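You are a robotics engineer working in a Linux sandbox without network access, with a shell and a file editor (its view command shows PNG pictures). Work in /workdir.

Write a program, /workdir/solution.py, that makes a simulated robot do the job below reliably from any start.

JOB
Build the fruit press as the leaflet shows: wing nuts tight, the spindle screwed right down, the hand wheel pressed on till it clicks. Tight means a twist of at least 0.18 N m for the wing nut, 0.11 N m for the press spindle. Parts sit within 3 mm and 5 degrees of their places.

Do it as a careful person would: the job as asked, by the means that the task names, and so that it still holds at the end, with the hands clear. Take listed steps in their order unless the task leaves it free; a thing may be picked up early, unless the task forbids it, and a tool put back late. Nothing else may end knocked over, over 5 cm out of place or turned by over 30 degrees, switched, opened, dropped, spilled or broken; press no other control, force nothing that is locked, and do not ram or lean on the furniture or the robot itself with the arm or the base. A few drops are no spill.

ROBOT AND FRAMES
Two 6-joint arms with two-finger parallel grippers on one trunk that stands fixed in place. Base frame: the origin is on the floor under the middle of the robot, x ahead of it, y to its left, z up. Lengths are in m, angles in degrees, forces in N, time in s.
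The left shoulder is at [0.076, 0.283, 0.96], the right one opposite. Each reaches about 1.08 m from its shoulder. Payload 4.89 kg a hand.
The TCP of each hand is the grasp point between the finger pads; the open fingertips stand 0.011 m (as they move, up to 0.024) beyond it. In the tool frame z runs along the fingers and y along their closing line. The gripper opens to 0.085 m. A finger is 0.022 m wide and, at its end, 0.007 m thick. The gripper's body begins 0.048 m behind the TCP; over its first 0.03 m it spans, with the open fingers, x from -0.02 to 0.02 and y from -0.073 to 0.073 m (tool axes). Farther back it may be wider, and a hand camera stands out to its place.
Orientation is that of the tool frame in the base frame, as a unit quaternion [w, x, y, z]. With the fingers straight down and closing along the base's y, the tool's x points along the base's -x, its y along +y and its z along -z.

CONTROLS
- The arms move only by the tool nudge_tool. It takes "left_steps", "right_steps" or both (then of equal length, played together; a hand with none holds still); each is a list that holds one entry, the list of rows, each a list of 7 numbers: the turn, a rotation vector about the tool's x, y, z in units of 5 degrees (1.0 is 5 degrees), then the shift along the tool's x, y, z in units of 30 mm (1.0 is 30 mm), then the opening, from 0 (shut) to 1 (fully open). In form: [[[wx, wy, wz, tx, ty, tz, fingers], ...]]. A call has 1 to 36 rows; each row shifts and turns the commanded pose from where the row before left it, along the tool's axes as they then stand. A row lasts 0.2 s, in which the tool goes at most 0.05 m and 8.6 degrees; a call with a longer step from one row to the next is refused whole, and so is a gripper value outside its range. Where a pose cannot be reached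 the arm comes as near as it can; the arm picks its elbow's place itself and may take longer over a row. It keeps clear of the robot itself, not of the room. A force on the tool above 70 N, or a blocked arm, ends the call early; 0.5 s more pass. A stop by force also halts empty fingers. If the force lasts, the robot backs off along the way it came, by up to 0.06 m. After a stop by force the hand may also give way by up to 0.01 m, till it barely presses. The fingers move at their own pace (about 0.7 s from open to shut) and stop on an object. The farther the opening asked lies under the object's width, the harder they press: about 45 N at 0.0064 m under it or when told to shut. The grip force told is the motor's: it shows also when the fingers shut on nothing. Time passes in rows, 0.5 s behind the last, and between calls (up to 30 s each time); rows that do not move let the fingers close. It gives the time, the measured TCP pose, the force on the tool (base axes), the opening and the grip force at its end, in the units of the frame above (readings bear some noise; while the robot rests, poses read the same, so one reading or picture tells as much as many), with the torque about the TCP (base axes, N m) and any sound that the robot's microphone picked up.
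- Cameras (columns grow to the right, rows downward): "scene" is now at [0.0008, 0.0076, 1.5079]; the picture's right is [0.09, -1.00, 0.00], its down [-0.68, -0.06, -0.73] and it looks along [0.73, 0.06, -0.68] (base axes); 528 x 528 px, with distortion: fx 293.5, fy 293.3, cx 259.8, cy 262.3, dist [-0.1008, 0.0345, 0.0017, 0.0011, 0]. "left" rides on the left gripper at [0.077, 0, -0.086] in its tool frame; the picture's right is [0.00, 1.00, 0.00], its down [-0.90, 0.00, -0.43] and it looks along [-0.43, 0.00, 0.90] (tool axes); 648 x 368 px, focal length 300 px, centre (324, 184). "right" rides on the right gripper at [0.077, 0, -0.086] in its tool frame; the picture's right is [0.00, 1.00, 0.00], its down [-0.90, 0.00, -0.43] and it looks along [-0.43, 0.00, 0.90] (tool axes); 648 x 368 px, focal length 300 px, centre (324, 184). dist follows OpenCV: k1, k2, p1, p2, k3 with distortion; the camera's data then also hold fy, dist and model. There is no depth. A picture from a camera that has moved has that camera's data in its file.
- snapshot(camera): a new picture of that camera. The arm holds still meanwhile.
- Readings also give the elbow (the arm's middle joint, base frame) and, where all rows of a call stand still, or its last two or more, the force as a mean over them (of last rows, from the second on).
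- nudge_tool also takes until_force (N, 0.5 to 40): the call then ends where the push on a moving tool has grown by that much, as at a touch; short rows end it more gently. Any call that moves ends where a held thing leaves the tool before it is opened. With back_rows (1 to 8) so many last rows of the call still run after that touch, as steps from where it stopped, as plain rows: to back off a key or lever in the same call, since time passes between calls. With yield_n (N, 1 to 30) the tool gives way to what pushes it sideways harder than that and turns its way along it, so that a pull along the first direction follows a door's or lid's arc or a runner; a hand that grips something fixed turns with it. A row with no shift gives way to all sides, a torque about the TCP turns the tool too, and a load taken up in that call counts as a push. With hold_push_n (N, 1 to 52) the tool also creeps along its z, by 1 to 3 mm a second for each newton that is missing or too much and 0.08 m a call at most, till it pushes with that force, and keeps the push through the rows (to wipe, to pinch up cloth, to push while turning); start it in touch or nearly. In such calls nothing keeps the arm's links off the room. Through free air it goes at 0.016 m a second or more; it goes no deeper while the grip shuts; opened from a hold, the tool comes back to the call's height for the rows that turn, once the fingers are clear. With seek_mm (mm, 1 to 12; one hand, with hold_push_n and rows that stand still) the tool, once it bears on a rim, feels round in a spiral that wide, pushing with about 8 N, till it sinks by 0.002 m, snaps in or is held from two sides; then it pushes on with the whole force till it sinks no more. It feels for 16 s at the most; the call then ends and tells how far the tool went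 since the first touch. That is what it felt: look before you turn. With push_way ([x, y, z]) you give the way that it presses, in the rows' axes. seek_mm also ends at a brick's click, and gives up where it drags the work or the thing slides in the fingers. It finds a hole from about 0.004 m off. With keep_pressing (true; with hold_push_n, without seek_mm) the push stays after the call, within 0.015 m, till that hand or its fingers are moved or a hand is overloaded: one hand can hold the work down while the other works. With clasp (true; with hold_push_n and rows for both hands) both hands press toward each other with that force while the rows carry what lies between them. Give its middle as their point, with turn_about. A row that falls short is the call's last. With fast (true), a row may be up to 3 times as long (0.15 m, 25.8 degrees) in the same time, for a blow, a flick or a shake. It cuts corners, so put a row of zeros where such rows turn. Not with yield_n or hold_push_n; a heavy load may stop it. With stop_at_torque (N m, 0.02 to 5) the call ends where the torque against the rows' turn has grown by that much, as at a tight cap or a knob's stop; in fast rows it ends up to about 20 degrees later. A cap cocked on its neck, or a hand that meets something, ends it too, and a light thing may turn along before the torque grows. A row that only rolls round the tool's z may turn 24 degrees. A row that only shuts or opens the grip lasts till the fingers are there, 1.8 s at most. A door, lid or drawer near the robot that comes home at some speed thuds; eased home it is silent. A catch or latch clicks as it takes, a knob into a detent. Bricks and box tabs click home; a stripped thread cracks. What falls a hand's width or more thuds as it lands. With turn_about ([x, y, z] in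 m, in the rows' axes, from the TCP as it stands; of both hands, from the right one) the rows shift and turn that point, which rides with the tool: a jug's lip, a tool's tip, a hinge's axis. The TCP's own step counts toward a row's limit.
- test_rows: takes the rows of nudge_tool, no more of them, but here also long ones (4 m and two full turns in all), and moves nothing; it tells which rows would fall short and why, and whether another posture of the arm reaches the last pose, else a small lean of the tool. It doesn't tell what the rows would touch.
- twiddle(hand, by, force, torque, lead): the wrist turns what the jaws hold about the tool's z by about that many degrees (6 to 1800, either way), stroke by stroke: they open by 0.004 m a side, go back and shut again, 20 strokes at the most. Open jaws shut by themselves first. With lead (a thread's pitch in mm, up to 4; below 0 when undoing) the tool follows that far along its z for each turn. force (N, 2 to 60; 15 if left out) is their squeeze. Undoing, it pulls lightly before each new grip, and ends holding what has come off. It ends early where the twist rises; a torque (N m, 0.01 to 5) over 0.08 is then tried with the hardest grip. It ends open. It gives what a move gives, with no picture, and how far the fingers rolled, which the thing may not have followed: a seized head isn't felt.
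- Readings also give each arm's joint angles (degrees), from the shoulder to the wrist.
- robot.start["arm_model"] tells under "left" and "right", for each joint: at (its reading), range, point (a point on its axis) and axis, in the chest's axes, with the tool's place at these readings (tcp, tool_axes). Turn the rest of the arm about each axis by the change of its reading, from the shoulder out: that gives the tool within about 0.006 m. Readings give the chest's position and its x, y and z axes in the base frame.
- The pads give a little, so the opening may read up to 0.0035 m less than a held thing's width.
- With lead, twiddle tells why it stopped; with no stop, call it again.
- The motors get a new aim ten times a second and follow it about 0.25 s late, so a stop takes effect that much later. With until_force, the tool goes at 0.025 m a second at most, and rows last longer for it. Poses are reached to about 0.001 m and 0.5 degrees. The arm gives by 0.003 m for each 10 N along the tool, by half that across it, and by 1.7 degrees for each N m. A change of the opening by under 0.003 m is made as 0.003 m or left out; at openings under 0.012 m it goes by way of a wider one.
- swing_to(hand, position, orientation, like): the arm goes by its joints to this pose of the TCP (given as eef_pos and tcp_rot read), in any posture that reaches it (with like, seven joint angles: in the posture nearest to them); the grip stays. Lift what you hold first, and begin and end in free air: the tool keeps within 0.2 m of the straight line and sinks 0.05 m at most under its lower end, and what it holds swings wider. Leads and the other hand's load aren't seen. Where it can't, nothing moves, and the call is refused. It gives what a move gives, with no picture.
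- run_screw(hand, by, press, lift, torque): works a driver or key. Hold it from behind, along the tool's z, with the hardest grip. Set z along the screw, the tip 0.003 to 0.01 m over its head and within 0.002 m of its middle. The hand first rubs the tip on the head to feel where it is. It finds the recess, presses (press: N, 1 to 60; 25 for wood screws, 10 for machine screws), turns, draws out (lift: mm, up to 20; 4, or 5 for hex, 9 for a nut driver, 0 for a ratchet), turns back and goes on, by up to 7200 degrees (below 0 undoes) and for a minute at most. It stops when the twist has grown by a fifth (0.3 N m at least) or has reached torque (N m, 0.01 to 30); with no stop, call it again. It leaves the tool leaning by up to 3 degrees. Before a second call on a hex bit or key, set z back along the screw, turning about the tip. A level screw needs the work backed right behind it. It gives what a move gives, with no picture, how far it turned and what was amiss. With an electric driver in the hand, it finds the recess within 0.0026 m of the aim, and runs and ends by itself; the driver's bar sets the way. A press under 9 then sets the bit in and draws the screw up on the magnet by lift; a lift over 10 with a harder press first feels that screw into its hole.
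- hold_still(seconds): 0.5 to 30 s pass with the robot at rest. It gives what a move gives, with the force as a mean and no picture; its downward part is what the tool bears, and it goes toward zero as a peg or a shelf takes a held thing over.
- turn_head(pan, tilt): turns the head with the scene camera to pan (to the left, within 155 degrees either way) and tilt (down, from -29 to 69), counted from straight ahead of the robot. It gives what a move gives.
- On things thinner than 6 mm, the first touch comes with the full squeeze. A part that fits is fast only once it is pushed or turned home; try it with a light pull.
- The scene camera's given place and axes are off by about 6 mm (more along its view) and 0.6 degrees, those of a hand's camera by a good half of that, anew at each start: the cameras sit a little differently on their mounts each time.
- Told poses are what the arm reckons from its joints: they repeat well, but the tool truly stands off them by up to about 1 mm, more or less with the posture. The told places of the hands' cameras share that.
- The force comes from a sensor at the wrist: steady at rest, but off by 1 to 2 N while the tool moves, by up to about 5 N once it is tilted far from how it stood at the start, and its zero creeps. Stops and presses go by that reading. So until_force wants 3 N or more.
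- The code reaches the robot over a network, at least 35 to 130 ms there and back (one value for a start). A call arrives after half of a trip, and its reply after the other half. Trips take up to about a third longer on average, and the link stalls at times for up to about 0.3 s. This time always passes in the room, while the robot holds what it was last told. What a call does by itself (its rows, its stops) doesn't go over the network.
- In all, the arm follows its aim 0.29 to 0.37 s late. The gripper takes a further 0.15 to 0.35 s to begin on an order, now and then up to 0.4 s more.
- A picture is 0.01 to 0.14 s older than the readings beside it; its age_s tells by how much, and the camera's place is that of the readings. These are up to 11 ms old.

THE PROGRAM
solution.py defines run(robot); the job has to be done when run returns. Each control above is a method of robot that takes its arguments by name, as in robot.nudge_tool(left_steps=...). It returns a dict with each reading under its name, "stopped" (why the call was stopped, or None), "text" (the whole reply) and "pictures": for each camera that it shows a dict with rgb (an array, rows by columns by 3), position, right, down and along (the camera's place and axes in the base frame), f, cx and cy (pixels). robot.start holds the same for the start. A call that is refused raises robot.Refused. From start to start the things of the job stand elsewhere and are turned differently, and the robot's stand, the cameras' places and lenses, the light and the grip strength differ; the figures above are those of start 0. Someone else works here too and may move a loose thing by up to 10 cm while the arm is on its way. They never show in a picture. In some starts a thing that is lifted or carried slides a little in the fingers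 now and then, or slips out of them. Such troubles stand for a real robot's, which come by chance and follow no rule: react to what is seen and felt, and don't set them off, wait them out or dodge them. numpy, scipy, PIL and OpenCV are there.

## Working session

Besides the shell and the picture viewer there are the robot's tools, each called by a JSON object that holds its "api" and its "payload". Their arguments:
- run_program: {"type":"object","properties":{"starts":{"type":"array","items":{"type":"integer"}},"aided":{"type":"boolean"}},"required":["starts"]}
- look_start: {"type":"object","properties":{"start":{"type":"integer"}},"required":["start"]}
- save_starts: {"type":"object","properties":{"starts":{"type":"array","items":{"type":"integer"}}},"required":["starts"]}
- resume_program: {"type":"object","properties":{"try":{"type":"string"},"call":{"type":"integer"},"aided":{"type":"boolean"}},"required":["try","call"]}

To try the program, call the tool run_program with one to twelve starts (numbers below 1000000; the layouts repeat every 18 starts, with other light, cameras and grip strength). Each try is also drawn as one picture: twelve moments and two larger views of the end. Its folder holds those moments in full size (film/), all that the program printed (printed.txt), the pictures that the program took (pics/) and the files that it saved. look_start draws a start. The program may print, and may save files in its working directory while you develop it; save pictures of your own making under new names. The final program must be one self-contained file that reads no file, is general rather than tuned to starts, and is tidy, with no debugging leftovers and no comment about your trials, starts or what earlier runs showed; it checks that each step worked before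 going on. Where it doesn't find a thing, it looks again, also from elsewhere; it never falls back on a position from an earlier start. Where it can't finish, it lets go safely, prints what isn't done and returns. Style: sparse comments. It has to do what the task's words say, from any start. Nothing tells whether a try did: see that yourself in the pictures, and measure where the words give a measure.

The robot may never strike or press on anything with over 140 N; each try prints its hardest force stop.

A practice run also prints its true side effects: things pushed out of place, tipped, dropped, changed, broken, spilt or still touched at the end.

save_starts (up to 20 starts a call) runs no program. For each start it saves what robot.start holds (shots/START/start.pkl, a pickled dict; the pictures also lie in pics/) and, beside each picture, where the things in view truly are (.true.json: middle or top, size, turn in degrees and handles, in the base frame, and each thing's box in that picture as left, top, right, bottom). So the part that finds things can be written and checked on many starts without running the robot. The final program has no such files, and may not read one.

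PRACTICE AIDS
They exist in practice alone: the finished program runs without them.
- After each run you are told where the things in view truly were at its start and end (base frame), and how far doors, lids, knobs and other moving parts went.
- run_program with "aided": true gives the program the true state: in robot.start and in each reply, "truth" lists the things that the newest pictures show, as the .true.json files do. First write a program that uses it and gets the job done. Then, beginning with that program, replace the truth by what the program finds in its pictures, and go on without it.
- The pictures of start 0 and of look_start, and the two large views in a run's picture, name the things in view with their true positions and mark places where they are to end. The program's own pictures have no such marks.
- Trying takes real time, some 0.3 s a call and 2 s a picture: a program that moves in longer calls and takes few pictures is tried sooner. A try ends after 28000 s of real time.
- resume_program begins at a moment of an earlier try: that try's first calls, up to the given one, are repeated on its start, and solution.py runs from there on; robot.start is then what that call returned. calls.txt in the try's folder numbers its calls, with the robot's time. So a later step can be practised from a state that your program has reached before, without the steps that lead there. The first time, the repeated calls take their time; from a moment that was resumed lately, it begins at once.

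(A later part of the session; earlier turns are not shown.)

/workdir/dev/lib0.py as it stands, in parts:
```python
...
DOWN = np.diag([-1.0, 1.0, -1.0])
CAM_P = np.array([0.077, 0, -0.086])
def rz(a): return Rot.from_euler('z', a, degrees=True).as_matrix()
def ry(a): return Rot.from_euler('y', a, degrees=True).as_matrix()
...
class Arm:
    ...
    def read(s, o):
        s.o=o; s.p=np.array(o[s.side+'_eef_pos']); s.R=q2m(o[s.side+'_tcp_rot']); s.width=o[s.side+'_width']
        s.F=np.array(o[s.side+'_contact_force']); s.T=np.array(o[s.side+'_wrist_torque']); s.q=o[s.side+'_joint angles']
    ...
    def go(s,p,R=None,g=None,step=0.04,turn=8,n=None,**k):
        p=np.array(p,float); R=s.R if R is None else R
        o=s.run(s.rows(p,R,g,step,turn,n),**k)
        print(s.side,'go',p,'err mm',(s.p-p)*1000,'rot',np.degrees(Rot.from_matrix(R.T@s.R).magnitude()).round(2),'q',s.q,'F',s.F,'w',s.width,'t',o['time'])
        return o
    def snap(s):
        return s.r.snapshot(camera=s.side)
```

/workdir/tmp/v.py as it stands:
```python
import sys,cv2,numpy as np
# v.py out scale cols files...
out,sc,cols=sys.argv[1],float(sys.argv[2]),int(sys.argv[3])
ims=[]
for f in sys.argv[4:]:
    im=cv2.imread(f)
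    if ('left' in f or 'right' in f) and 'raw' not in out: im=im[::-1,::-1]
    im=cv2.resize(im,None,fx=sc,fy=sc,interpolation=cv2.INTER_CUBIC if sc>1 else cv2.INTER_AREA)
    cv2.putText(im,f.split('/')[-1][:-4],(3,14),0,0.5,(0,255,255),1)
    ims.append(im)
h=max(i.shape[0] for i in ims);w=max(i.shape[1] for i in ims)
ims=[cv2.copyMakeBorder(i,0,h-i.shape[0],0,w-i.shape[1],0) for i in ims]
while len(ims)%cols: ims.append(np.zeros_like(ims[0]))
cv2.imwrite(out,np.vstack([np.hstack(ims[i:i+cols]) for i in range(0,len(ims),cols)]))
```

View /workdir/tmp/a.png

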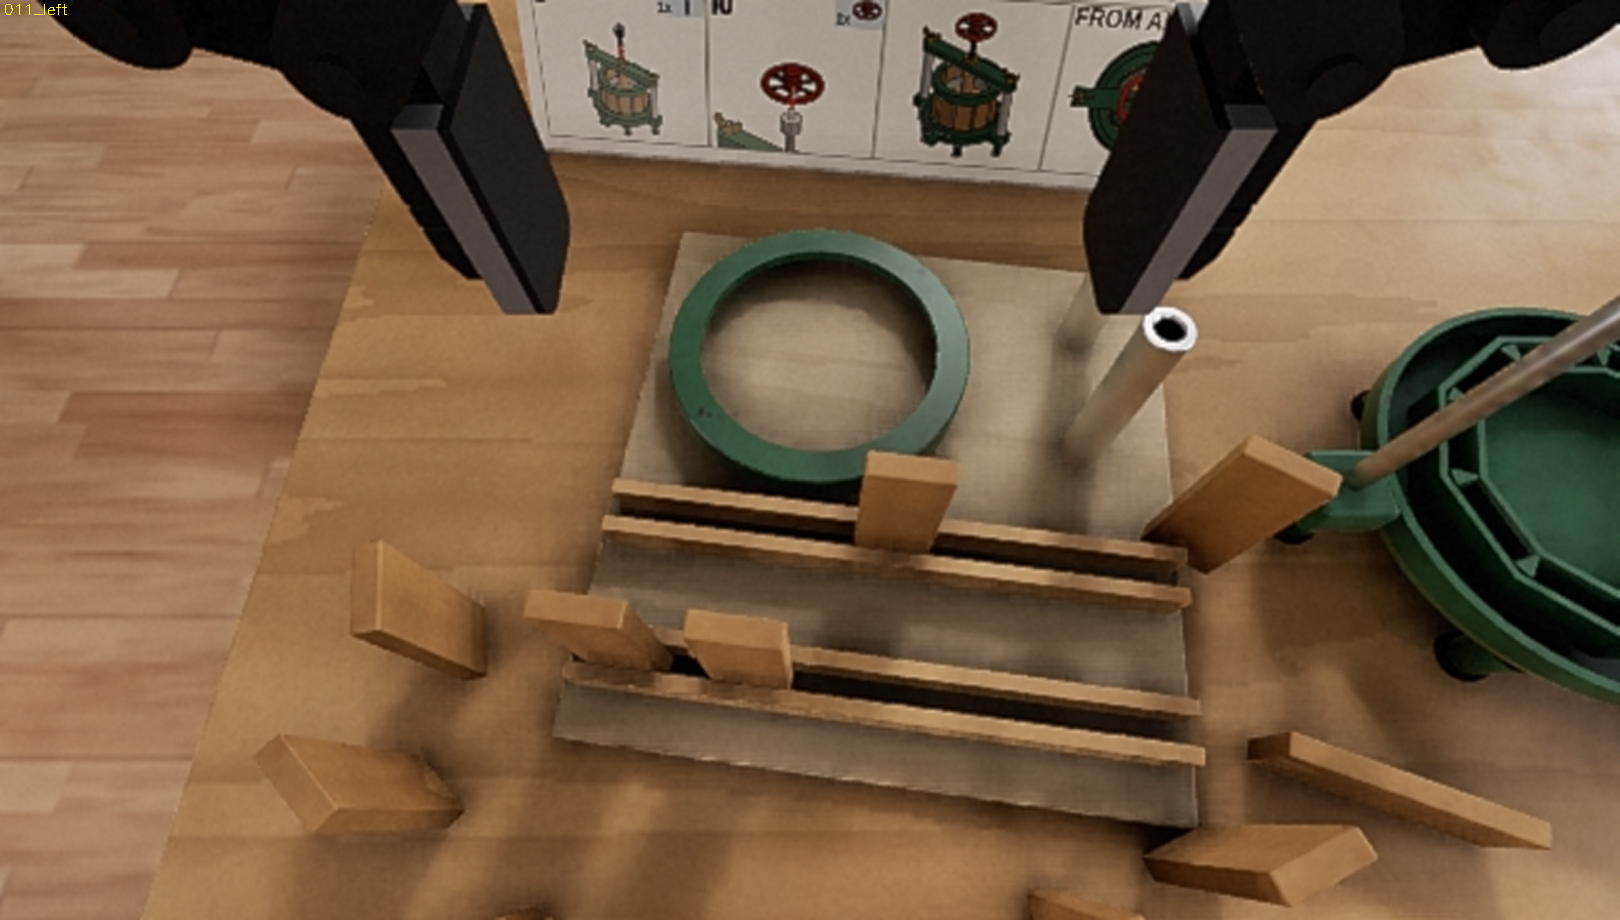

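View /workdir/tmp/b.png

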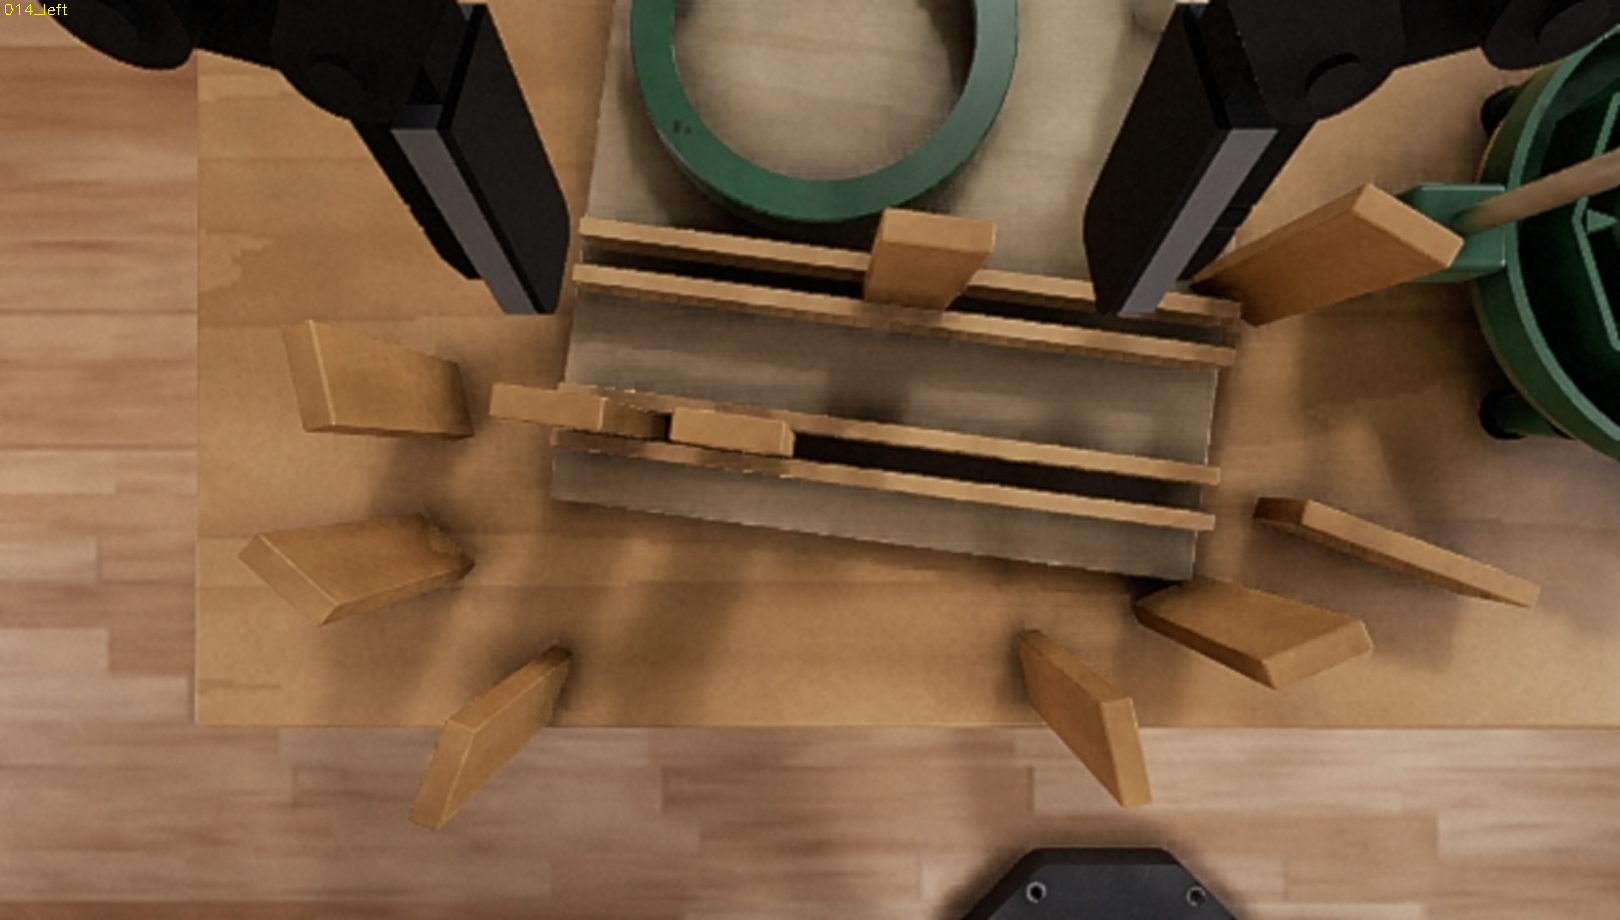

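View /workdir/tmp/c.png

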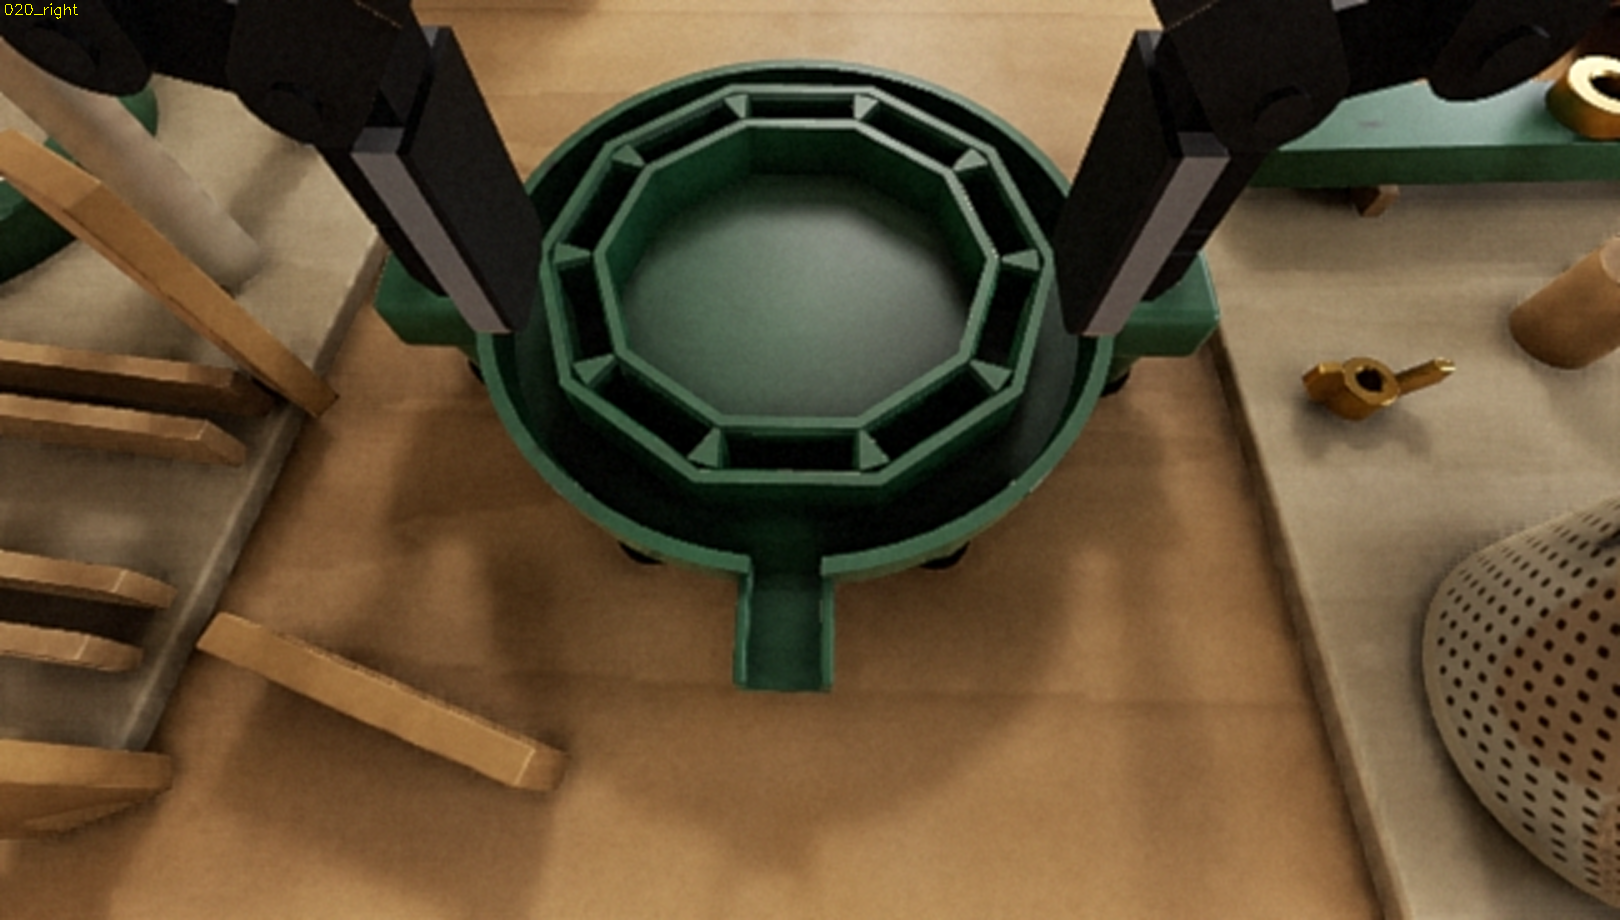

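View /workdir/tmp/d.png

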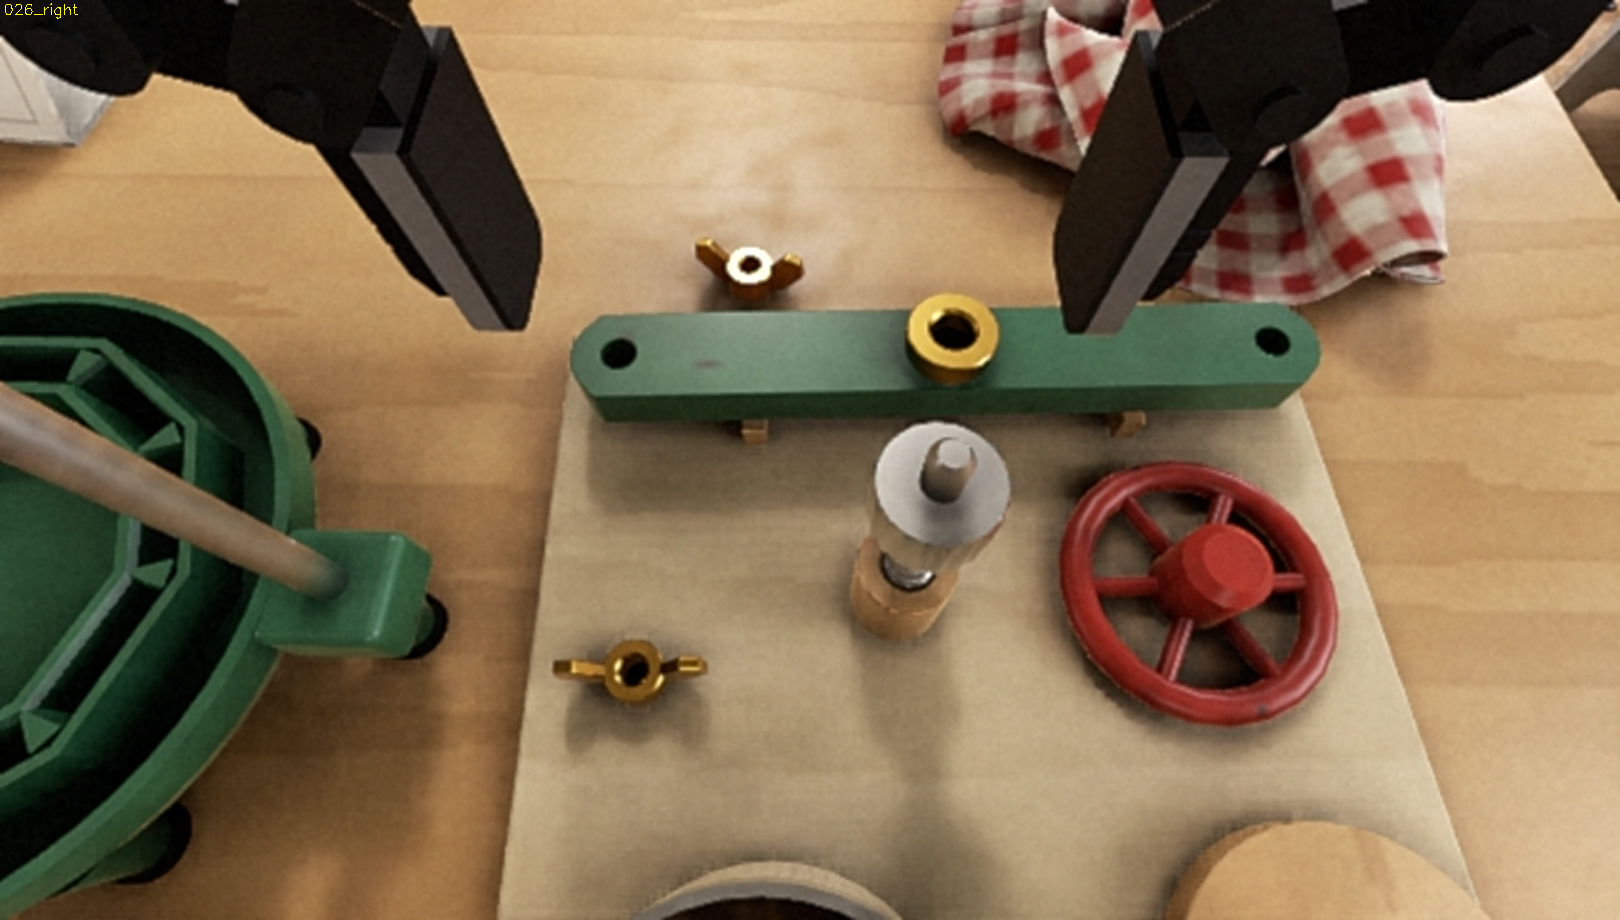

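```bash
cd /workdir; cat >> dev/lib0.py <<'E'
MIR=np.diag([1.,-1.,1.])
def ik(side,p,R):
    if side=='right': p=MIR@p; R=MIR@R@MIR
    z=R[:,2]; d=p-0.242*z-np.array([0.06,0.42,0.96])
    a=np.arctan2(d[1],d[0])+np.arcsin(min(1,0.134/np.hypot(d[0],d[1])))
    u=np.array([np.cos(a),np.sin(a),0]); n=np.array([-u[1],u[0],0])
    w=np.cross(z,n); w/=np.linalg.norm(w)
    e=d-0.1*w; r,h=e@u,e[2]; D=np.hypot(r,h); l1,l2=0.425,0.392
    c=(D*D-l1*l1-l2*l2)/(2*l1*l2)
    q4=np.arccos(np.clip(c,-1,1)); q2=np.arctan2(r,h)-np.arctan2(l2*np.sin(q4),l1+l2*np.cos(q4))
    q5=q2+q4+np.pi/2-np.arctan2(w@u,w[2]); q6=np.arccos(-z@n)
    q7=np.arctan2(-(R[:,1]@w),-(R[:,0]@w))
    return np.degrees([-a,q2,q4,q5,q6,q7]), l1+l2-D
CAM_R=np.array([[0,1,0],[-0.9035,0,-0.4286],[-0.4286,0,0.9035]]).T
def tool_R(yaw,tilt=0,toward=0):
    # yaw about vertical, then lean so that the fingers point toward azimuth 'toward'
    ax=np.array([np.sin(np.radians(toward)),-np.cos(np.radians(toward)),0])
    return Rot.from_rotvec(ax*np.radians(tilt)).as_matrix()@rz(yaw)@DOWN
def look(target,dist,R,up=0.0):
    ray=CAM_R@np.array([0,-up,1.]); ray/=np.linalg.norm(ray)
    return np.array(target)-R@(ray*dist+CAM_P)
E
cat > tmp/t.py <<'E'
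exec(open('dev/lib0.py').read())
print(ik('left',np.array([.75,.4,1.1]),ry(-40)@DOWN),[-12.4, 10.8, 0.0, 102.4, 152.3, 82.0, -9.6])
print(ik('left',np.array([.8,.4,.95]),ry(25)@DOWN),[-7.8, 55.3, 0.0, 33.4, 63.9, 93.4, -7.1])
print(ik('right',np.array([.78,.06,1.0]),DOWN),[24.8, 60.7, 0.0, 18.4, 79.0, 90.0, 24.8])
print(ik('right',np.array([.87,-.17,.9]),DOWN),[8.2, 55.7, 0.0, 42.7, 98.0, 90.4, 8.2])
print(np.allclose(tool_R(0,40,0),ry(-40)@DOWN))
import json,pickle
for s in range(18):
    T=json.load(open(f'shots/{s}/pics/000_scene.true.json'))['things']
    b=[t for t in T if t['name']=='press base'][0]
    yaw=np.radians(b['yaw']); ax=np.array([np.cos(yaw),np.sin(yaw),0]); c=np.array(b['centre'])+0.0*ax
    def zmax(side,p):
        zs=[z for z in np.arange(0.74,1.2,0.005) if ik(side,np.array([p[0],p[1],z]),DOWN)[1]>0.004]
        return round(max(zs),3) if zs else None
    print(s,b['centre'],b['yaw'],'centre L/R',zmax('left',c),zmax('right',c),'right rod',zmax('left',c+ax*.108),zmax('right',c+ax*.108),'left rod',zmax('left',c-ax*.108),zmax('right',c-ax*.108))
    d=pickle.load(open(f'shots/{s}/start.pkl','rb'))
    print('     ',[(round(d['pictures'][k]['f'],1),d['pictures'][k]['cx'],d['pictures'][k]['cy'],d['pictures'][k]['rgb'].shape,'dist' in d['pictures'][k]) for k in ('left','right','scene')])
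E
python3 tmp/t.py
```

```text
(array([-12.367 ,  10.9186, 102.4229, 152.6805,  82.0871,  -9.5346]), np.float64(0.3045458937754254)) [-12.4, 10.8, 0.0, 102.4, 152.3, 82.0, -9.6]
(array([-7.7914, 55.2281, 33.4731, 63.9042, 93.2845, -7.0692]), np.float64(0.03455129216222286)) [-7.8, 55.3, 0.0, 33.4, 63.9, 93.4, -7.1]
(array([24.7818, 60.417 , 18.9718, 79.3888, 90.    , 24.7818]), np.float64(0.011153134335567305)) [24.8, 60.7, 0.0, 18.4, 79.0, 90.0, 24.8]
(array([ 8.0573, 55.3473, 43.4062, 98.7534, 90.    ,  8.0573]), np.float64(0.05781686025944255)) [8.2, 55.7, 0.0, 42.7, 98.0, 90.4, 8.2]
True
0 [0.836, 0.062, 0.834] -91.0 centre L/R 1.045 0.84 right rod 0.89 1.03 left rod 1.12 None
      [(299.9, 324.0, 184.0, (368, 648, 3), False), (299.9, 324.0, 184.0, (368, 648, 3), False), (293.5, 259.8, 262.3, (528, 528, 3), True)]
1 [0.76, 0.22, 0.834] -90.0 centre L/R 1.195 None right rod 1.195 0.98 left rod 1.195 None
      [(299.9, 324.0, 184.0, (368, 648, 3), False), (299.9, 324.0, 184.0, (368, 648, 3), False), (277.2, 259.8, 262.3, (528, 528, 3), True)]
2 [0.825, 0.16, 0.834] -88.0 centre L/R 1.135 None right rod 1.05 0.9 left rod 1.185 None
      [(299.9, 324.0, 184.0, (368, 648, 3), False), (299.9, 324.0, 184.0, (368, 648, 3), False), (216.8, 259.8, 262.3, (528, 528, 3), True)]
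3 [0.777, 0.107, 0.834] -93.0 centre L/R 1.175 0.945 right rod 1.1 1.105 left rod 1.195 None
      [(299.9, 324.0, 184.0, (368, 648, 3), False), (299.9, 324.0, 184.0, (368, 648, 3), False), (286.1, 259.8, 262.3, (528, 528, 3), True)]
4 [0.75, 0.203, 0.834] -93.0 centre L/R 1.195 None right rod 1.195 1.04 left rod 1.195 None
      [(299.9, 324.0, 184.0, (368, 648, 3), False), (299.9, 324.0, 184.0, (368, 648, 3), False), (253.9, 259.8, 262.3, (528, 528, 3), True)]
5 [0.812, 0.076, 0.834] -90.0 centre L/R 1.1 0.905 right rod 0.985 1.06 left rod 1.165 None
      [(299.9, 324.0, 184.0, (368, 648, 3), False), (299.9, 324.0, 184.0, (368, 648, 3), False), (297.7, 259.8, 262.3, (528, 528, 3), True)]
6 [0.828, 0.112, 0.834] -89.0 centre L/R 1.1 None right rod 0.99 0.98 left rod 1.16 None
      [(299.9, 324.0, 184.0, (368, 648, 3), False), (299.9, 324.0, 184.0, (368, 648, 3), False), (243.2, 259.8, 262.3, (528, 528, 3), True)]
7 [0.803, 0.122, 0.834] -90.0 centre L/R 1.145 0.785 right rod 1.06 1.03 left rod 1.195 None
      [(299.9, 324.0, 184.0, (368, 648, 3), False), (299.9, 324.0, 184.0, (368, 648, 3), False), (234.5, 259.8, 262.3, (528, 528, 3), True)]
8 [0.81, 0.17, 0.834] -90.0 centre L/R 1.16 None right rod 1.095 0.94 left rod 1.195 None
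      [(299.9, 324.0, 184.0, (368, 648, 3), False), (299.9, 324.0, 184.0, (368, 648, 3), False), (259.7, 259.8, 262.3, (528, 528, 3), True)]
9 [0.829, 0.114, 0.834] -92.0 centre L/R 1.1 None right rod 1.005 0.99 left rod 1.15 None
      [(299.9, 324.0, 184.0, (368, 648, 3), False), (299.9, 324.0, 184.0, (368, 648, 3), False), (252.0, 259.8, 262.3, (528, 528, 3), True)]
10 [0.824, 0.181, 0.834] -92.0 centre L/R 1.145 None right rod 1.085 0.88 left rod 1.18 None
      [(299.9, 324.0, 184.0, (368, 648, 3), False), (299.9, 324.0, 184.0, (368, 648, 3), False), (260.4, 259.8, 262.3, (528, 528, 3), True)]
11 [0.76, 0.12, 0.834] -90.0 centre L/R 1.195 0.965 right rod 1.13 1.11 left rod 1.195 None
      [(299.9, 324.0, 184.0, (368, 648, 3), False), (299.9, 324.0, 184.0, (368, 648, 3), False), (252.9, 259.8, 262.3, (528, 528, 3), True)]
12 [0.771, 0.128, 0.834] -87.0 centre L/R 1.195 0.915 right rod 1.11 1.075 left rod 1.195 None
      [(299.9, 324.0, 184.0, (368, 648, 3), False), (299.9, 324.0, 184.0, (368, 648, 3), False), (250.6, 259.8, 262.3, (528, 528, 3), True)]
13 [0.821, 0.086, 0.834] -85.0 centre L/R 1.095 0.835 right rod 0.95 1.01 left rod 1.17 None
      [(299.9, 324.0, 184.0, (368, 648, 3), False), (299.9, 324.0, 184.0, (368, 648, 3), False), (253.6, 259.8, 262.3, (528, 528, 3), True)]
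14 [0.81, 0.17, 0.834] -90.0 centre L/R 1.16 None right rod 1.095 0.94 left rod 1.195 None
      [(299.9, 324.0, 184.0, (368, 648, 3), False), (299.9, 324.0, 184.0, (368, 648, 3), False), (220.2, 259.8, 262.3, (528, 528, 3), True)]
15 [0.808, 0.114, 0.834] -77.0 centre L/R 1.135 0.795 right rod 0.99 0.965 left rod 1.195 None
      [(299.9, 324.0, 184.0, (368, 648, 3), False), (299.9, 324.0, 184.0, (368, 648, 3), False), (238.8, 259.8, 262.3, (528, 528, 3), True)]
16 [0.774, 0.177, 0.834] -90.0 centre L/R 1.195 None right rod 1.155 1.015 left rod 1.195 None
      [(299.9, 324.0, 184.0, (368, 648, 3), False), (299.9, 324.0, 184.0, (368, 648, 3), False), (235.4, 259.8, 262.3, (528, 528, 3), True)]
17 [0.759, 0.063, 0.834] -93.0 centre L/R 1.17 1.055 right rod 1.085 1.165 left rod 1.195 0.79
      [(299.9, 324.0, 184.0, (368, 648, 3), False), (299.9, 324.0, 184.0, (368, 648, 3), False), (254.0, 259.8, 262.3, (528, 528, 3), True)]
```

```bash
cd /workdir; cat >> dev/lib0.py <<'E'
def safe_go(A,p,R,g=None,zsafe=1.03):
    q,m=ik(A.side,p,R)
    if m<0.002 or abs(q[5])>174:
        print('skip',p,q,m); return False
    # choose the way round that keeps the last joint in range
    q0,_=ik(A.side,A.p,A.R)
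    if abs(q[5]-q0[5])>150:
        Rm=tool_R(0)
        a=-q0[0] if A.side=='left' else q0[0]
        mid=(q[5]+q0[5])/2
        Rm=A.R@rz((mid-q0[5])*(-1 if A.side=='left' else 1))
        if abs(ik(A.side,A.p,Rm)[0][5]-mid)>5: Rm=A.R@rz(-(mid-q0[5])*(-1 if A.side=='left' else 1))
        A.go(A.p,Rm)
    A.go(p,R,g); return True
E
cat dev/lib0.py > solution.py; cat >> solution.py <<'E'
def run(robot):
    L=Arm(robot,'left'); Rr=Arm(robot,'right')
    T={t['name']:t for t in robot.start['truth']}
    t0=time.time()
    robot.turn_head(pan=-50,tilt=43); o=robot.snapshot(camera='scene')
    for t in o['truth']: print(t)
    robot.turn_head(pan=-57,tilt=43); o=robot.snapshot(camera='scene')
    for t in o['truth']: print(t)
    robot.turn_head(pan=0,tilt=35)
    b=np.array(T['press base']['centre']); b[2]=0.79; b[0]+=0.018
    Rr.go([0.6,-0.3,1.05],DOWN)
    for yaw,tilt,tow,dist in [(0,0,0,.30),(0,25,0,.28),(-60,15,-30,.30),(-120,25,-30,.30),(-150,30,-20,.27),(60,20,0,.30),(120,25,0,.30),(160,25,-10,.27),(0,-15,0,.3)]:
        R=tool_R(yaw,tilt,tow); p=look(b,dist,R,0.1)
        print('view',yaw,tilt,tow,p)
        if p[2]<0.95: p[2]=0.95
        if safe_go(L,p,R): L.snap()
    safe_go(L,np.array([0.6,0.35,1.05]),DOWN)
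    c=np.array([0.85,-0.22,0.77])
    for tg,yaw,tilt,tow,dist in [(c,0,0,0,.25),(c,0,25,0,.25),(c,60,10,0,.25),(c,-60,10,0,.25),(c,160,25,0,.22),(c,-150,25,0,.22),(c,110,20,0,.25),
            ([0.73,-0.23,0.78],0,0,0,.25),([0.73,-0.23,0.78],160,20,0,.25),([0.73,-0.23,0.78],90,0,0,.25),([0.73,-0.23,0.78],-90,0,0,.25),([0.73,-0.23,0.78],0,30,0,.27)]:
        R=tool_R(yaw,tilt,tow); p=look(tg,dist,R,0.1)
        print('view',yaw,tilt,tow,p)
        if p[2]<0.885: p[2]=0.885
        if safe_go(Rr,p,R): Rr.snap()
    # low side views of the right-hand parts
    safe_go(Rr,np.array([0.62,-0.24,0.95]),tool_R(0,40,0))
    safe_go(Rr,np.array([0.62,-0.24,0.85]),tool_R(0,60,0)); Rr.snap()
    safe_go(Rr,np.array([0.62,0.02,0.85]),tool_R(0,60,0)); Rr.snap()
    safe_go(Rr,np.array([0.68,0.05,0.85]),tool_R(0,55,0)); Rr.snap()
    safe_go(Rr,np.array([0.6,-0.2,1.1]),tool_R(0,0,0))
    # hands
    safe_go(L,np.array([0.62,0.17,1.05]),tool_R(0,0,0))
    safe_go(Rr,np.array([0.62,-0.07,1.17]),tool_R(90,55,90)); Rr.snap()
    safe_go(L,np.array([0.62,0.17,1.05]),tool_R(90,0,0)); Rr.snap()
    L.go(L.p,L.R,g=0.5,n=4); Rr.snap(); L.snap()
    L.go(L.p,L.R,g=0.12,n=4); Rr.snap(); L.snap()
    L.go(L.p,L.R,g=0.0,n=4); Rr.snap(); L.snap()
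    robot.snapshot(camera='scene')
    print(time.time()-t0)
E
```

```text
(no output)
```

{"api": "run_program", "payload": {"starts": [0], "aided": true}}

```text
start 0: the program ran to its end; ended at 115 s after 74 calls; force stops 0; side effects: none; picture: runs/003_start0/film.png
truly, at the start (base frame, m): press base middle [0.836, 0.062, 0.834], turned -91.0 degrees; oak stave middle [0.781, 0.48, 0.797], turned -97.0 degrees; oak stave middle [0.774, 0.427, 0.797], turned -97.0 degrees; oak stave middle [0.791, 0.556, 0.787], turned -167.0 degrees; oak stave middle [0.729, 0.17, 0.756], turned -110.0 degrees; oak stave middle [0.706, 0.251, 0.787], turned -67.0 degrees; oak stave middle [0.67, 0.515, 0.787], turned 159.0 degrees; oak stave middle [0.729, 0.562, 0.787], turned 48.0 degrees; oak stave middle [0.832, 0.366, 0.797], turned -97.0 degrees; oak stave middle [0.677, 0.308, 0.787], turned 12.0 degrees; oak stave middle [0.833, 0.231, 0.797], turned -121.0 degrees; pulp strainer middle [0.73, -0.165, 0.785], turned 54.0 degrees; top hoop middle [0.935, 0.398, 0.76], turned -97.0 degrees; pressing plate middle [0.747, -0.31, 0.787], turned -175.0 degrees; crossbar middle [0.932, -0.219, 0.776], turned -88.0 degrees; spacer tube middle [0.884, 0.269, 0.802], turned -97.0 degrees
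truly, at the end (base frame, m): press base middle [0.836, 0.062, 0.834], turned -91.0 degrees; oak stave middle [0.781, 0.48, 0.797], turned -97.0 degrees; oak stave middle [0.774, 0.427, 0.797], turned -97.0 degrees; oak stave middle [0.791, 0.556, 0.787], turned -167.0 degrees; oak stave middle [0.729, 0.17, 0.756], turned -110.0 degrees; oak stave middle [0.706, 0.251, 0.787], turned -67.0 degrees; oak stave middle [0.67, 0.515, 0.787], turned 159.0 degrees; oak stave middle [0.729, 0.562, 0.787], turned 48.0 degrees; oak stave middle [0.832, 0.366, 0.797], turned -97.0 degrees; oak stave middle [0.677, 0.308, 0.787], turned 12.0 degrees; oak stave middle [0.833, 0.231, 0.797], turned -121.0 degrees; pulp strainer middle [0.73, -0.165, 0.785], turned 54.0 degrees; top hoop middle [0.935, 0.398, 0.76], turned -97.0 degrees; pressing plate middle [0.747, -0.31, 0.787], turned -175.0 degrees; crossbar middle [0.932, -0.219, 0.776], turned -88.0 degrees; spacer tube middle [0.884, 0.269, 0.802], turned -97.0 degrees
2.4, 112.8, 89.8, -75.2] F [-0.4 -0.5 -1. ] w 0.0853 t 74.0
right go [ 0.6852 -0.2324  0.9227] err mm [0.0959 0.2428 0.6006] rot 0.6 q [5.8, 21.3, 0.0, 106.6, 148.0, 92.4, -154.7] F [-1.2 -1.2 -0.7] w 0.0853 t 77.0
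view 90 0 0 [ 0.73   -0.2371  0.9294]
right go [ 0.73   -0.2371  0.9294] err mm [ 0.3     0.1424 -0.2146] rot 0.49 q [4.0, 31.2, 0.0, 81.7, 112.9, 89.5, -86.0] F [-1.  -0.8 -0.7] w 0.0853 t 79.9
view -90 0 0 [ 0.73   -0.2229  0.9294]
right go [ 0.7303 -0.237   0.9292] err mm [-0.9 -0.1 -0.4] rot 0.22 q [4.0, 31.1, 0.0, 81.9, 113.1, 89.6, 4.8] F [-0.5  0.2 -1.3] w 0.0853 t 83.3
right go [ 0.73   -0.2229  0.9294] err mm [-0.2     0.2576 -0.0146] rot 0.18 q [5.4, 31.8, 0.0, 80.7, 112.3, 90.0, 95.2] F [-0.4 -1.  -1. ] w 0.0853 t 86.5
view 0 30 0 [ 0.6339 -0.23    0.9188]
right go [ 0.6339 -0.23    0.9188] err mm [ 0.439 -0.5    0.43 ] rot 0.23 q [6.9, 16.5, 0.0, 120.8, 166.9, 93.5, 6.1] F [-1.5 -0.4 -1.7] w 0.0853 t 89.8
right go [ 0.62 -0.24  0.95] err mm [-0.3 -0.6  0.2] rot 0.21 q [6.3, 13.0, 0.0, 127.6, 180.5, 94.1, 4.9] F [-2.3 -1.9 -1.8] w 0.0853 t 91.1
right go [ 0.62 -0.24  0.85] err mm [ 0.4  0.4 -0.5] rot 0.36 q [7.2, 42.0, 0.0, 132.7, 234.3, 96.1, 3.7] F [-3.4 -2.7 -1.6] w 0.0853 t 92.5
right go [0.62 0.02 0.85] err mm [ 0.   0.1 -1.2] rot 0.54 q [37.8, 48.6, 0.0, 105.8, 208.5, 122.4, 20.7] F [-3.4 -3.1 -1.4] w 0.0853 t 94.9
right go [0.68 0.05 0.85] err mm [0.  0.  0.1] rot 0.33 q [35.9, 49.9, 0.0, 94.7, 193.5, 118.9, 22.8] F [-3.9 -2.2 -2.3] w 0.0853 t 96.2
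right go [ 0.6 -0.2  1.1] err mm [ 0.8 -2.3 -1.5] rot 0.62 q [8.5, 10.2, 0.0, 85.4, 96.0, 89.6, 8.2] F [-0.9  0.2 -1.2] w 0.0853 t 99.3
left go [0.62 0.17 1.05] err mm [-0.2 -0.4 -0.6] rot 0.54 q [11.5, 15.8, 0.0, 85.6, 101.0, 90.2, 11.3] F [-0.2 -0.3 -0.2] w 0.0853 t 101.1
right go [ 0.62 -0.07  1.17] err mm [ 0.2  0.5 -0.4] rot 0.28 q [1.9, 10.9, 0.0, 89.8, 103.3, 35.3, -86.8] F [ 2.2 -1.9  1. ] w 0.0853 t 104.4
left go [0.62 0.17 1.05] err mm [-0.2  0.3 -0.1] rot 0.72 q [11.3, 15.2, 0.0, 86.4, 102.2, 89.7, 101.4] F [-0.8  0.   0.3] w 0.0853 t 107.7
left go [0.6198 0.1703 1.0499] err mm [ 0.  -0.1  0.1] rot 0.24 q [11.3, 15.3, 0.0, 86.3, 102.1, 89.8, 101.4] F [-0.9  0.1 -0.1] w 0.0424 t 110.0
left go [0.6198 0.1702 1.05  ] err mm [0. 0. 0.] rot 0.0 q [11.3, 15.3, 0.0, 86.3, 102.1, 89.8, 101.4] F [-0.7 -0.3 -0.1] w 0.0105 t 112.4
left go [0.6198 0.1702 1.05  ] err mm [0. 0. 0.] rot 0.0 q [11.3, 15.3, 0.0, 86.3, 102.1, 89.8, 101.4] F [-0.8  0.   0.2] w 0.0 t 114.6
112.15140628814697
```

```bash
cd /workdir; P=runs/003_start0; grep -v "^view" $P/printed.txt | cut -c1-190 | head -48; ls $P/pics/*.png | xargs -n1 basename | tr '\n' ' '; python3 tmp/v.py tmp/a.png 1 3 $(ls $P/pics/*left.png | sed -n 2,10p)
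```

```text
{'name': 'press base', 'centre': [0.836, 0.062, 0.834], 'size': [0.248, 0.211, 0.187], 'yaw': -91.0, 'tilt': 0, 'foot_top_z': [0.74, 0.927]}
{'name': 'oak stave', 'centre': [0.781, 0.48, 0.797], 'size': [0.033, 0.01, 0.095], 'yaw': -97.0, 'tilt': 0, 'foot_top_z': [0.75, 0.845]}
{'name': 'oak stave', 'centre': [0.774, 0.427, 0.797], 'size': [0.033, 0.01, 0.095], 'yaw': -97.0, 'tilt': 0, 'foot_top_z': [0.75, 0.845]}
{'name': 'oak stave', 'centre': [0.791, 0.556, 0.787], 'size': [0.033, 0.01, 0.095], 'yaw': -167.0, 'tilt': 0, 'foot_top_z': [0.74, 0.835]}
{'name': 'oak stave', 'centre': [0.729, 0.17, 0.756], 'size': [0.033, 0.01, 0.095], 'yaw': -110.0, 'tilt': 90, 'foot_top_z': [0.74, 0.773]}
{'name': 'oak stave', 'centre': [0.706, 0.251, 0.787], 'size': [0.033, 0.01, 0.095], 'yaw': -67.0, 'tilt': 0, 'foot_top_z': [0.74, 0.835]}
{'name': 'oak stave', 'centre': [0.67, 0.515, 0.787], 'size': [0.033, 0.01, 0.095], 'yaw': 159.0, 'tilt': 0, 'foot_top_z': [0.74, 0.835]}
{'name': 'oak stave', 'centre': [0.729, 0.562, 0.787], 'size': [0.033, 0.01, 0.095], 'yaw': 48.0, 'tilt': 0, 'foot_top_z': [0.74, 0.835]}
{'name': 'oak stave', 'centre': [0.832, 0.366, 0.797], 'size': [0.033, 0.01, 0.095], 'yaw': -97.0, 'tilt': 0, 'foot_top_z': [0.75, 0.845]}
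{'name': 'oak stave', 'centre': [0.677, 0.308, 0.787], 'size': [0.033, 0.01, 0.095], 'yaw': 12.0, 'tilt': 0, 'foot_top_z': [0.74, 0.835]}
{'name': 'oak stave', 'centre': [0.833, 0.231, 0.797], 'size': [0.033, 0.01, 0.095], 'yaw': -121.0, 'tilt': 0, 'foot_top_z': [0.75, 0.845]}
{'name': 'pulp strainer', 'centre': [0.73, -0.165, 0.785], 'size': [0.102, 0.102, 0.07], 'yaw': 54.0, 'tilt': 0, 'foot_top_z': [0.75, 0.82]}
{'name': 'top hoop', 'centre': [0.935, 0.398, 0.76], 'size': [0.152, 0.152, 0.02], 'yaw': -97.0, 'tilt': 0, 'foot_top_z': [0.75, 0.77]}
{'name': 'pressing plate', 'centre': [0.747, -0.31, 0.787], 'size': [0.092, 0.092, 0.074], 'yaw': -175.0, 'tilt': 0, 'foot_top_z': [0.75, 0.824]}
{'name': 'crossbar', 'centre': [0.932, -0.219, 0.776], 'size': [0.248, 0.032, 0.028], 'yaw': -88.0, 'tilt': 0, 'foot_top_z': [0.762, 0.79]}
{'name': 'spacer tube', 'centre': [0.884, 0.269, 0.802], 'size': [0.02, 0.02, 0.105], 'yaw': -97.0, 'tilt': 0, 'foot_top_z': [0.75, 0.855]}
{'name': 'press base', 'centre': [0.836, 0.062, 0.834], 'size': [0.248, 0.211, 0.187], 'yaw': -91.0, 'tilt': 0, 'foot_top_z': [0.74, 0.927]}
{'name': 'oak stave', 'centre': [0.781, 0.48, 0.797], 'size': [0.033, 0.01, 0.095], 'yaw': -97.0, 'tilt': 0, 'foot_top_z': [0.75, 0.845]}
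{'name': 'oak stave', 'centre': [0.774, 0.427, 0.797], 'size': [0.033, 0.01, 0.095], 'yaw': -97.0, 'tilt': 0, 'foot_top_z': [0.75, 0.845]}
{'name': 'oak stave', 'centre': [0.791, 0.556, 0.787], 'size': [0.033, 0.01, 0.095], 'yaw': -167.0, 'tilt': 0, 'foot_top_z': [0.74, 0.835]}
{'name': 'oak stave', 'centre': [0.729, 0.17, 0.756], 'size': [0.033, 0.01, 0.095], 'yaw': -110.0, 'tilt': 90, 'foot_top_z': [0.74, 0.773]}
{'name': 'oak stave', 'centre': [0.706, 0.251, 0.787], 'size': [0.033, 0.01, 0.095], 'yaw': -67.0, 'tilt': 0, 'foot_top_z': [0.74, 0.835]}
{'name': 'oak stave', 'centre': [0.67, 0.515, 0.787], 'size': [0.033, 0.01, 0.095], 'yaw': 159.0, 'tilt': 0, 'foot_top_z': [0.74, 0.835]}
{'name': 'oak stave', 'centre': [0.729, 0.562, 0.787], 'size': [0.033, 0.01, 0.095], 'yaw': 48.0, 'tilt': 0, 'foot_top_z': [0.74, 0.835]}
{'name': 'oak stave', 'centre': [0.832, 0.366, 0.797], 'size': [0.033, 0.01, 0.095], 'yaw': -97.0, 'tilt': 0, 'foot_top_z': [0.75, 0.845]}
{'name': 'oak stave', 'centre': [0.677, 0.308, 0.787], 'size': [0.033, 0.01, 0.095], 'yaw': 12.0, 'tilt': 0, 'foot_top_z': [0.74, 0.835]}
{'name': 'oak stave', 'centre': [0.833, 0.231, 0.797], 'size': [0.033, 0.01, 0.095], 'yaw': -121.0, 'tilt': 0, 'foot_top_z': [0.75, 0.845]}
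{'name': 'pulp strainer', 'centre': [0.73, -0.165, 0.785], 'size': [0.102, 0.102, 0.07], 'yaw': 54.0, 'tilt': 0, 'foot_top_z': [0.75, 0.82]}
{'name': 'top hoop', 'centre': [0.935, 0.398, 0.76], 'size': [0.152, 0.152, 0.02], 'yaw': -97.0, 'tilt': 0, 'foot_top_z': [0.75, 0.77]}
{'name': 'pressing plate', 'centre': [0.747, -0.31, 0.787], 'size': [0.092, 0.092, 0.074], 'yaw': -175.0, 'tilt': 0, 'foot_top_z': [0.75, 0.824]}
{'name': 'crossbar', 'centre': [0.932, -0.219, 0.776], 'size': [0.248, 0.032, 0.028], 'yaw': -88.0, 'tilt': 0, 'foot_top_z': [0.762, 0.79]}
{'name': 'spacer tube', 'centre': [0.884, 0.269, 0.802], 'size': [0.02, 0.02, 0.105], 'yaw': -97.0, 'tilt': 0, 'foot_top_z': [0.75, 0.855]}
right go [ 0.6  -0.3   1.05] err mm [-0.3  0.2  0. ] rot 0.16 q [-1.5, 7.5, 0.0, 95.7, 103.1, 89.9, -1.5] F [-1.5 -0.7 -0.6] w 0.0853 t 6.5
left go [0.83   0.062  0.9865] err mm [-0.5291  0.      0.5024] rot 0.16 q [15.9, 54.7, 0.0, 31.8, 86.4, 90.1, 15.9] F [ 0.  -0.2 -0.2] w 0.0853 t 9.3
left go [0.7633 0.062  0.95  ] err mm [-0.1915  0.2     0.3   ] rot 0.29 q [19.7, 35.2, 0.0, 81.9, 141.1, 98.1, 17.9] F [0.  0.7 1. ] w 0.0853 t 11.0
left go [0.7986 0.1078 0.9744] err mm [ 0.5166  0.1656 -0.2292] rot 0.26 q [11.9, 37.2, 0.0, 69.9, 121.2, 85.4, -47.3] F [ 0.2 -0.3  0.3] w 0.0853 t 13.4
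left go [0.7941 0.1243 0.9681] err mm [0.2323 0.1189 0.2127] rot 0.27 q [9.6, 33.1, 0.0, 82.2, 138.7, 81.7, -108.9] F [-0.7  0.6  0.6] w 0.0853 t 16.0
left go [0.7858 0.0981 0.95  ] err mm [ 0.1583 -0.6176 -0.2   ] rot 0.13 q [13.2, 34.0, 0.0, 87.1, 150.9, 86.6, -136.0] F [-0.3  0.7  0.8] w 0.0853 t 17.7
left go [0.786  0.0975 0.9498] err mm [-0.4  0.2 -0.1] rot 0.46 q [13.2, 34.0, 0.0, 87.4, 151.5, 86.7, -28.2] F [-0.9  1.2  0.3] w 0.0853 t 21.3
left go [0.7755 0.0412 0.9705] err mm [-0.1312 -0.0406  0.2519] rot 0.35 q [20.4, 37.8, 0.0, 71.4, 127.9, 96.7, 78.9] F [0.  1.1 0.5] w 0.0853 t 24.7
left go [0.7818 0.0412 0.9732] err mm [0.281  0.4594 0.4474] rot 0.27 q [20.7, 37.3, 0.0, 74.5, 135.5, 98.5, 139.1] F [-0.4  0.6  0.7] w 0.0853 t 27.3
skip [0.7958 0.0698 0.95  ] [ 16.8556  37.6718  77.8808 140.3954  92.8916 176.2186] 0.18119885102971378
skip [0.8817 0.062  0.986 ] [13.9651 71.424   0.     56.8482 86.4189 13.507 ] -0.07741125969328766
left go [0.6  0.35 1.05] err mm [-0.2 -0.9  1.2] rot 0.32 q [-6.7, 6.3, 0.0, 96.8, 102.9, 90.1, -6.5] F [-0.1 -0.7 -0.3] w 0.0853 t 31.4
right go [ 0.8429 -0.22    0.9194] err mm [ 0.6424 -0.2     0.4854] rot 0.26 q [4.8, 47.7, 0.0, 54.8, 102.6, 90.1, 4.8] F [-1.9 -0.2 -0.2] w 0.0853 t 34.0
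right go [ 0.7804 -0.22    0.9024] err mm [ 0.3186 -0.4     0.6029] rot 0.13 q [6.0, 33.1, 0.0, 93.9, 151.9, 92.4, 5.4] F [-1.5 -0.5 -1. ] w 0.0853 t 35.7
right go [ 0.8205 -0.2262  0.9165] err mm [ 0.0625  0.3855 -0.4246] rot 0.18 q [4.8, 39.8, 0.0, 72.6, 122.2, 91.0, -55.2] F [-1.4 -0.8 -0.9] w 0.0853 t 38.2
right go [ 0.8205 -0.2138  0.9165] err mm [ 0.2625  0.7145 -0.3246] rot 0.32 q [5.7, 40.2, 0.0, 71.7, 121.6, 90.9, 65.8] F [-1.3 -0.6 -1.5] w 0.0853 t 42.1
000_left.png 000_right.png 000_scene.png 002_scene.png 004_scene.png 009_left.png 011_left.png 013_left.png 016_left.png 018_left.png 022_left.png 025_left.png 029_right.png 031_right.png 033_right.png 036_right.png 040_right.png 044_right.png 048_right.png 050_right.png 054_right.png 057_right.png 061_right.png 063_right.png 067_right.png 069_right.png 071_right.png 076_right.png 079_right.png 081_right.png 083_left.png 085_right.png 086_left.png 088_right.png 089_left.png 090_scene.png 
```

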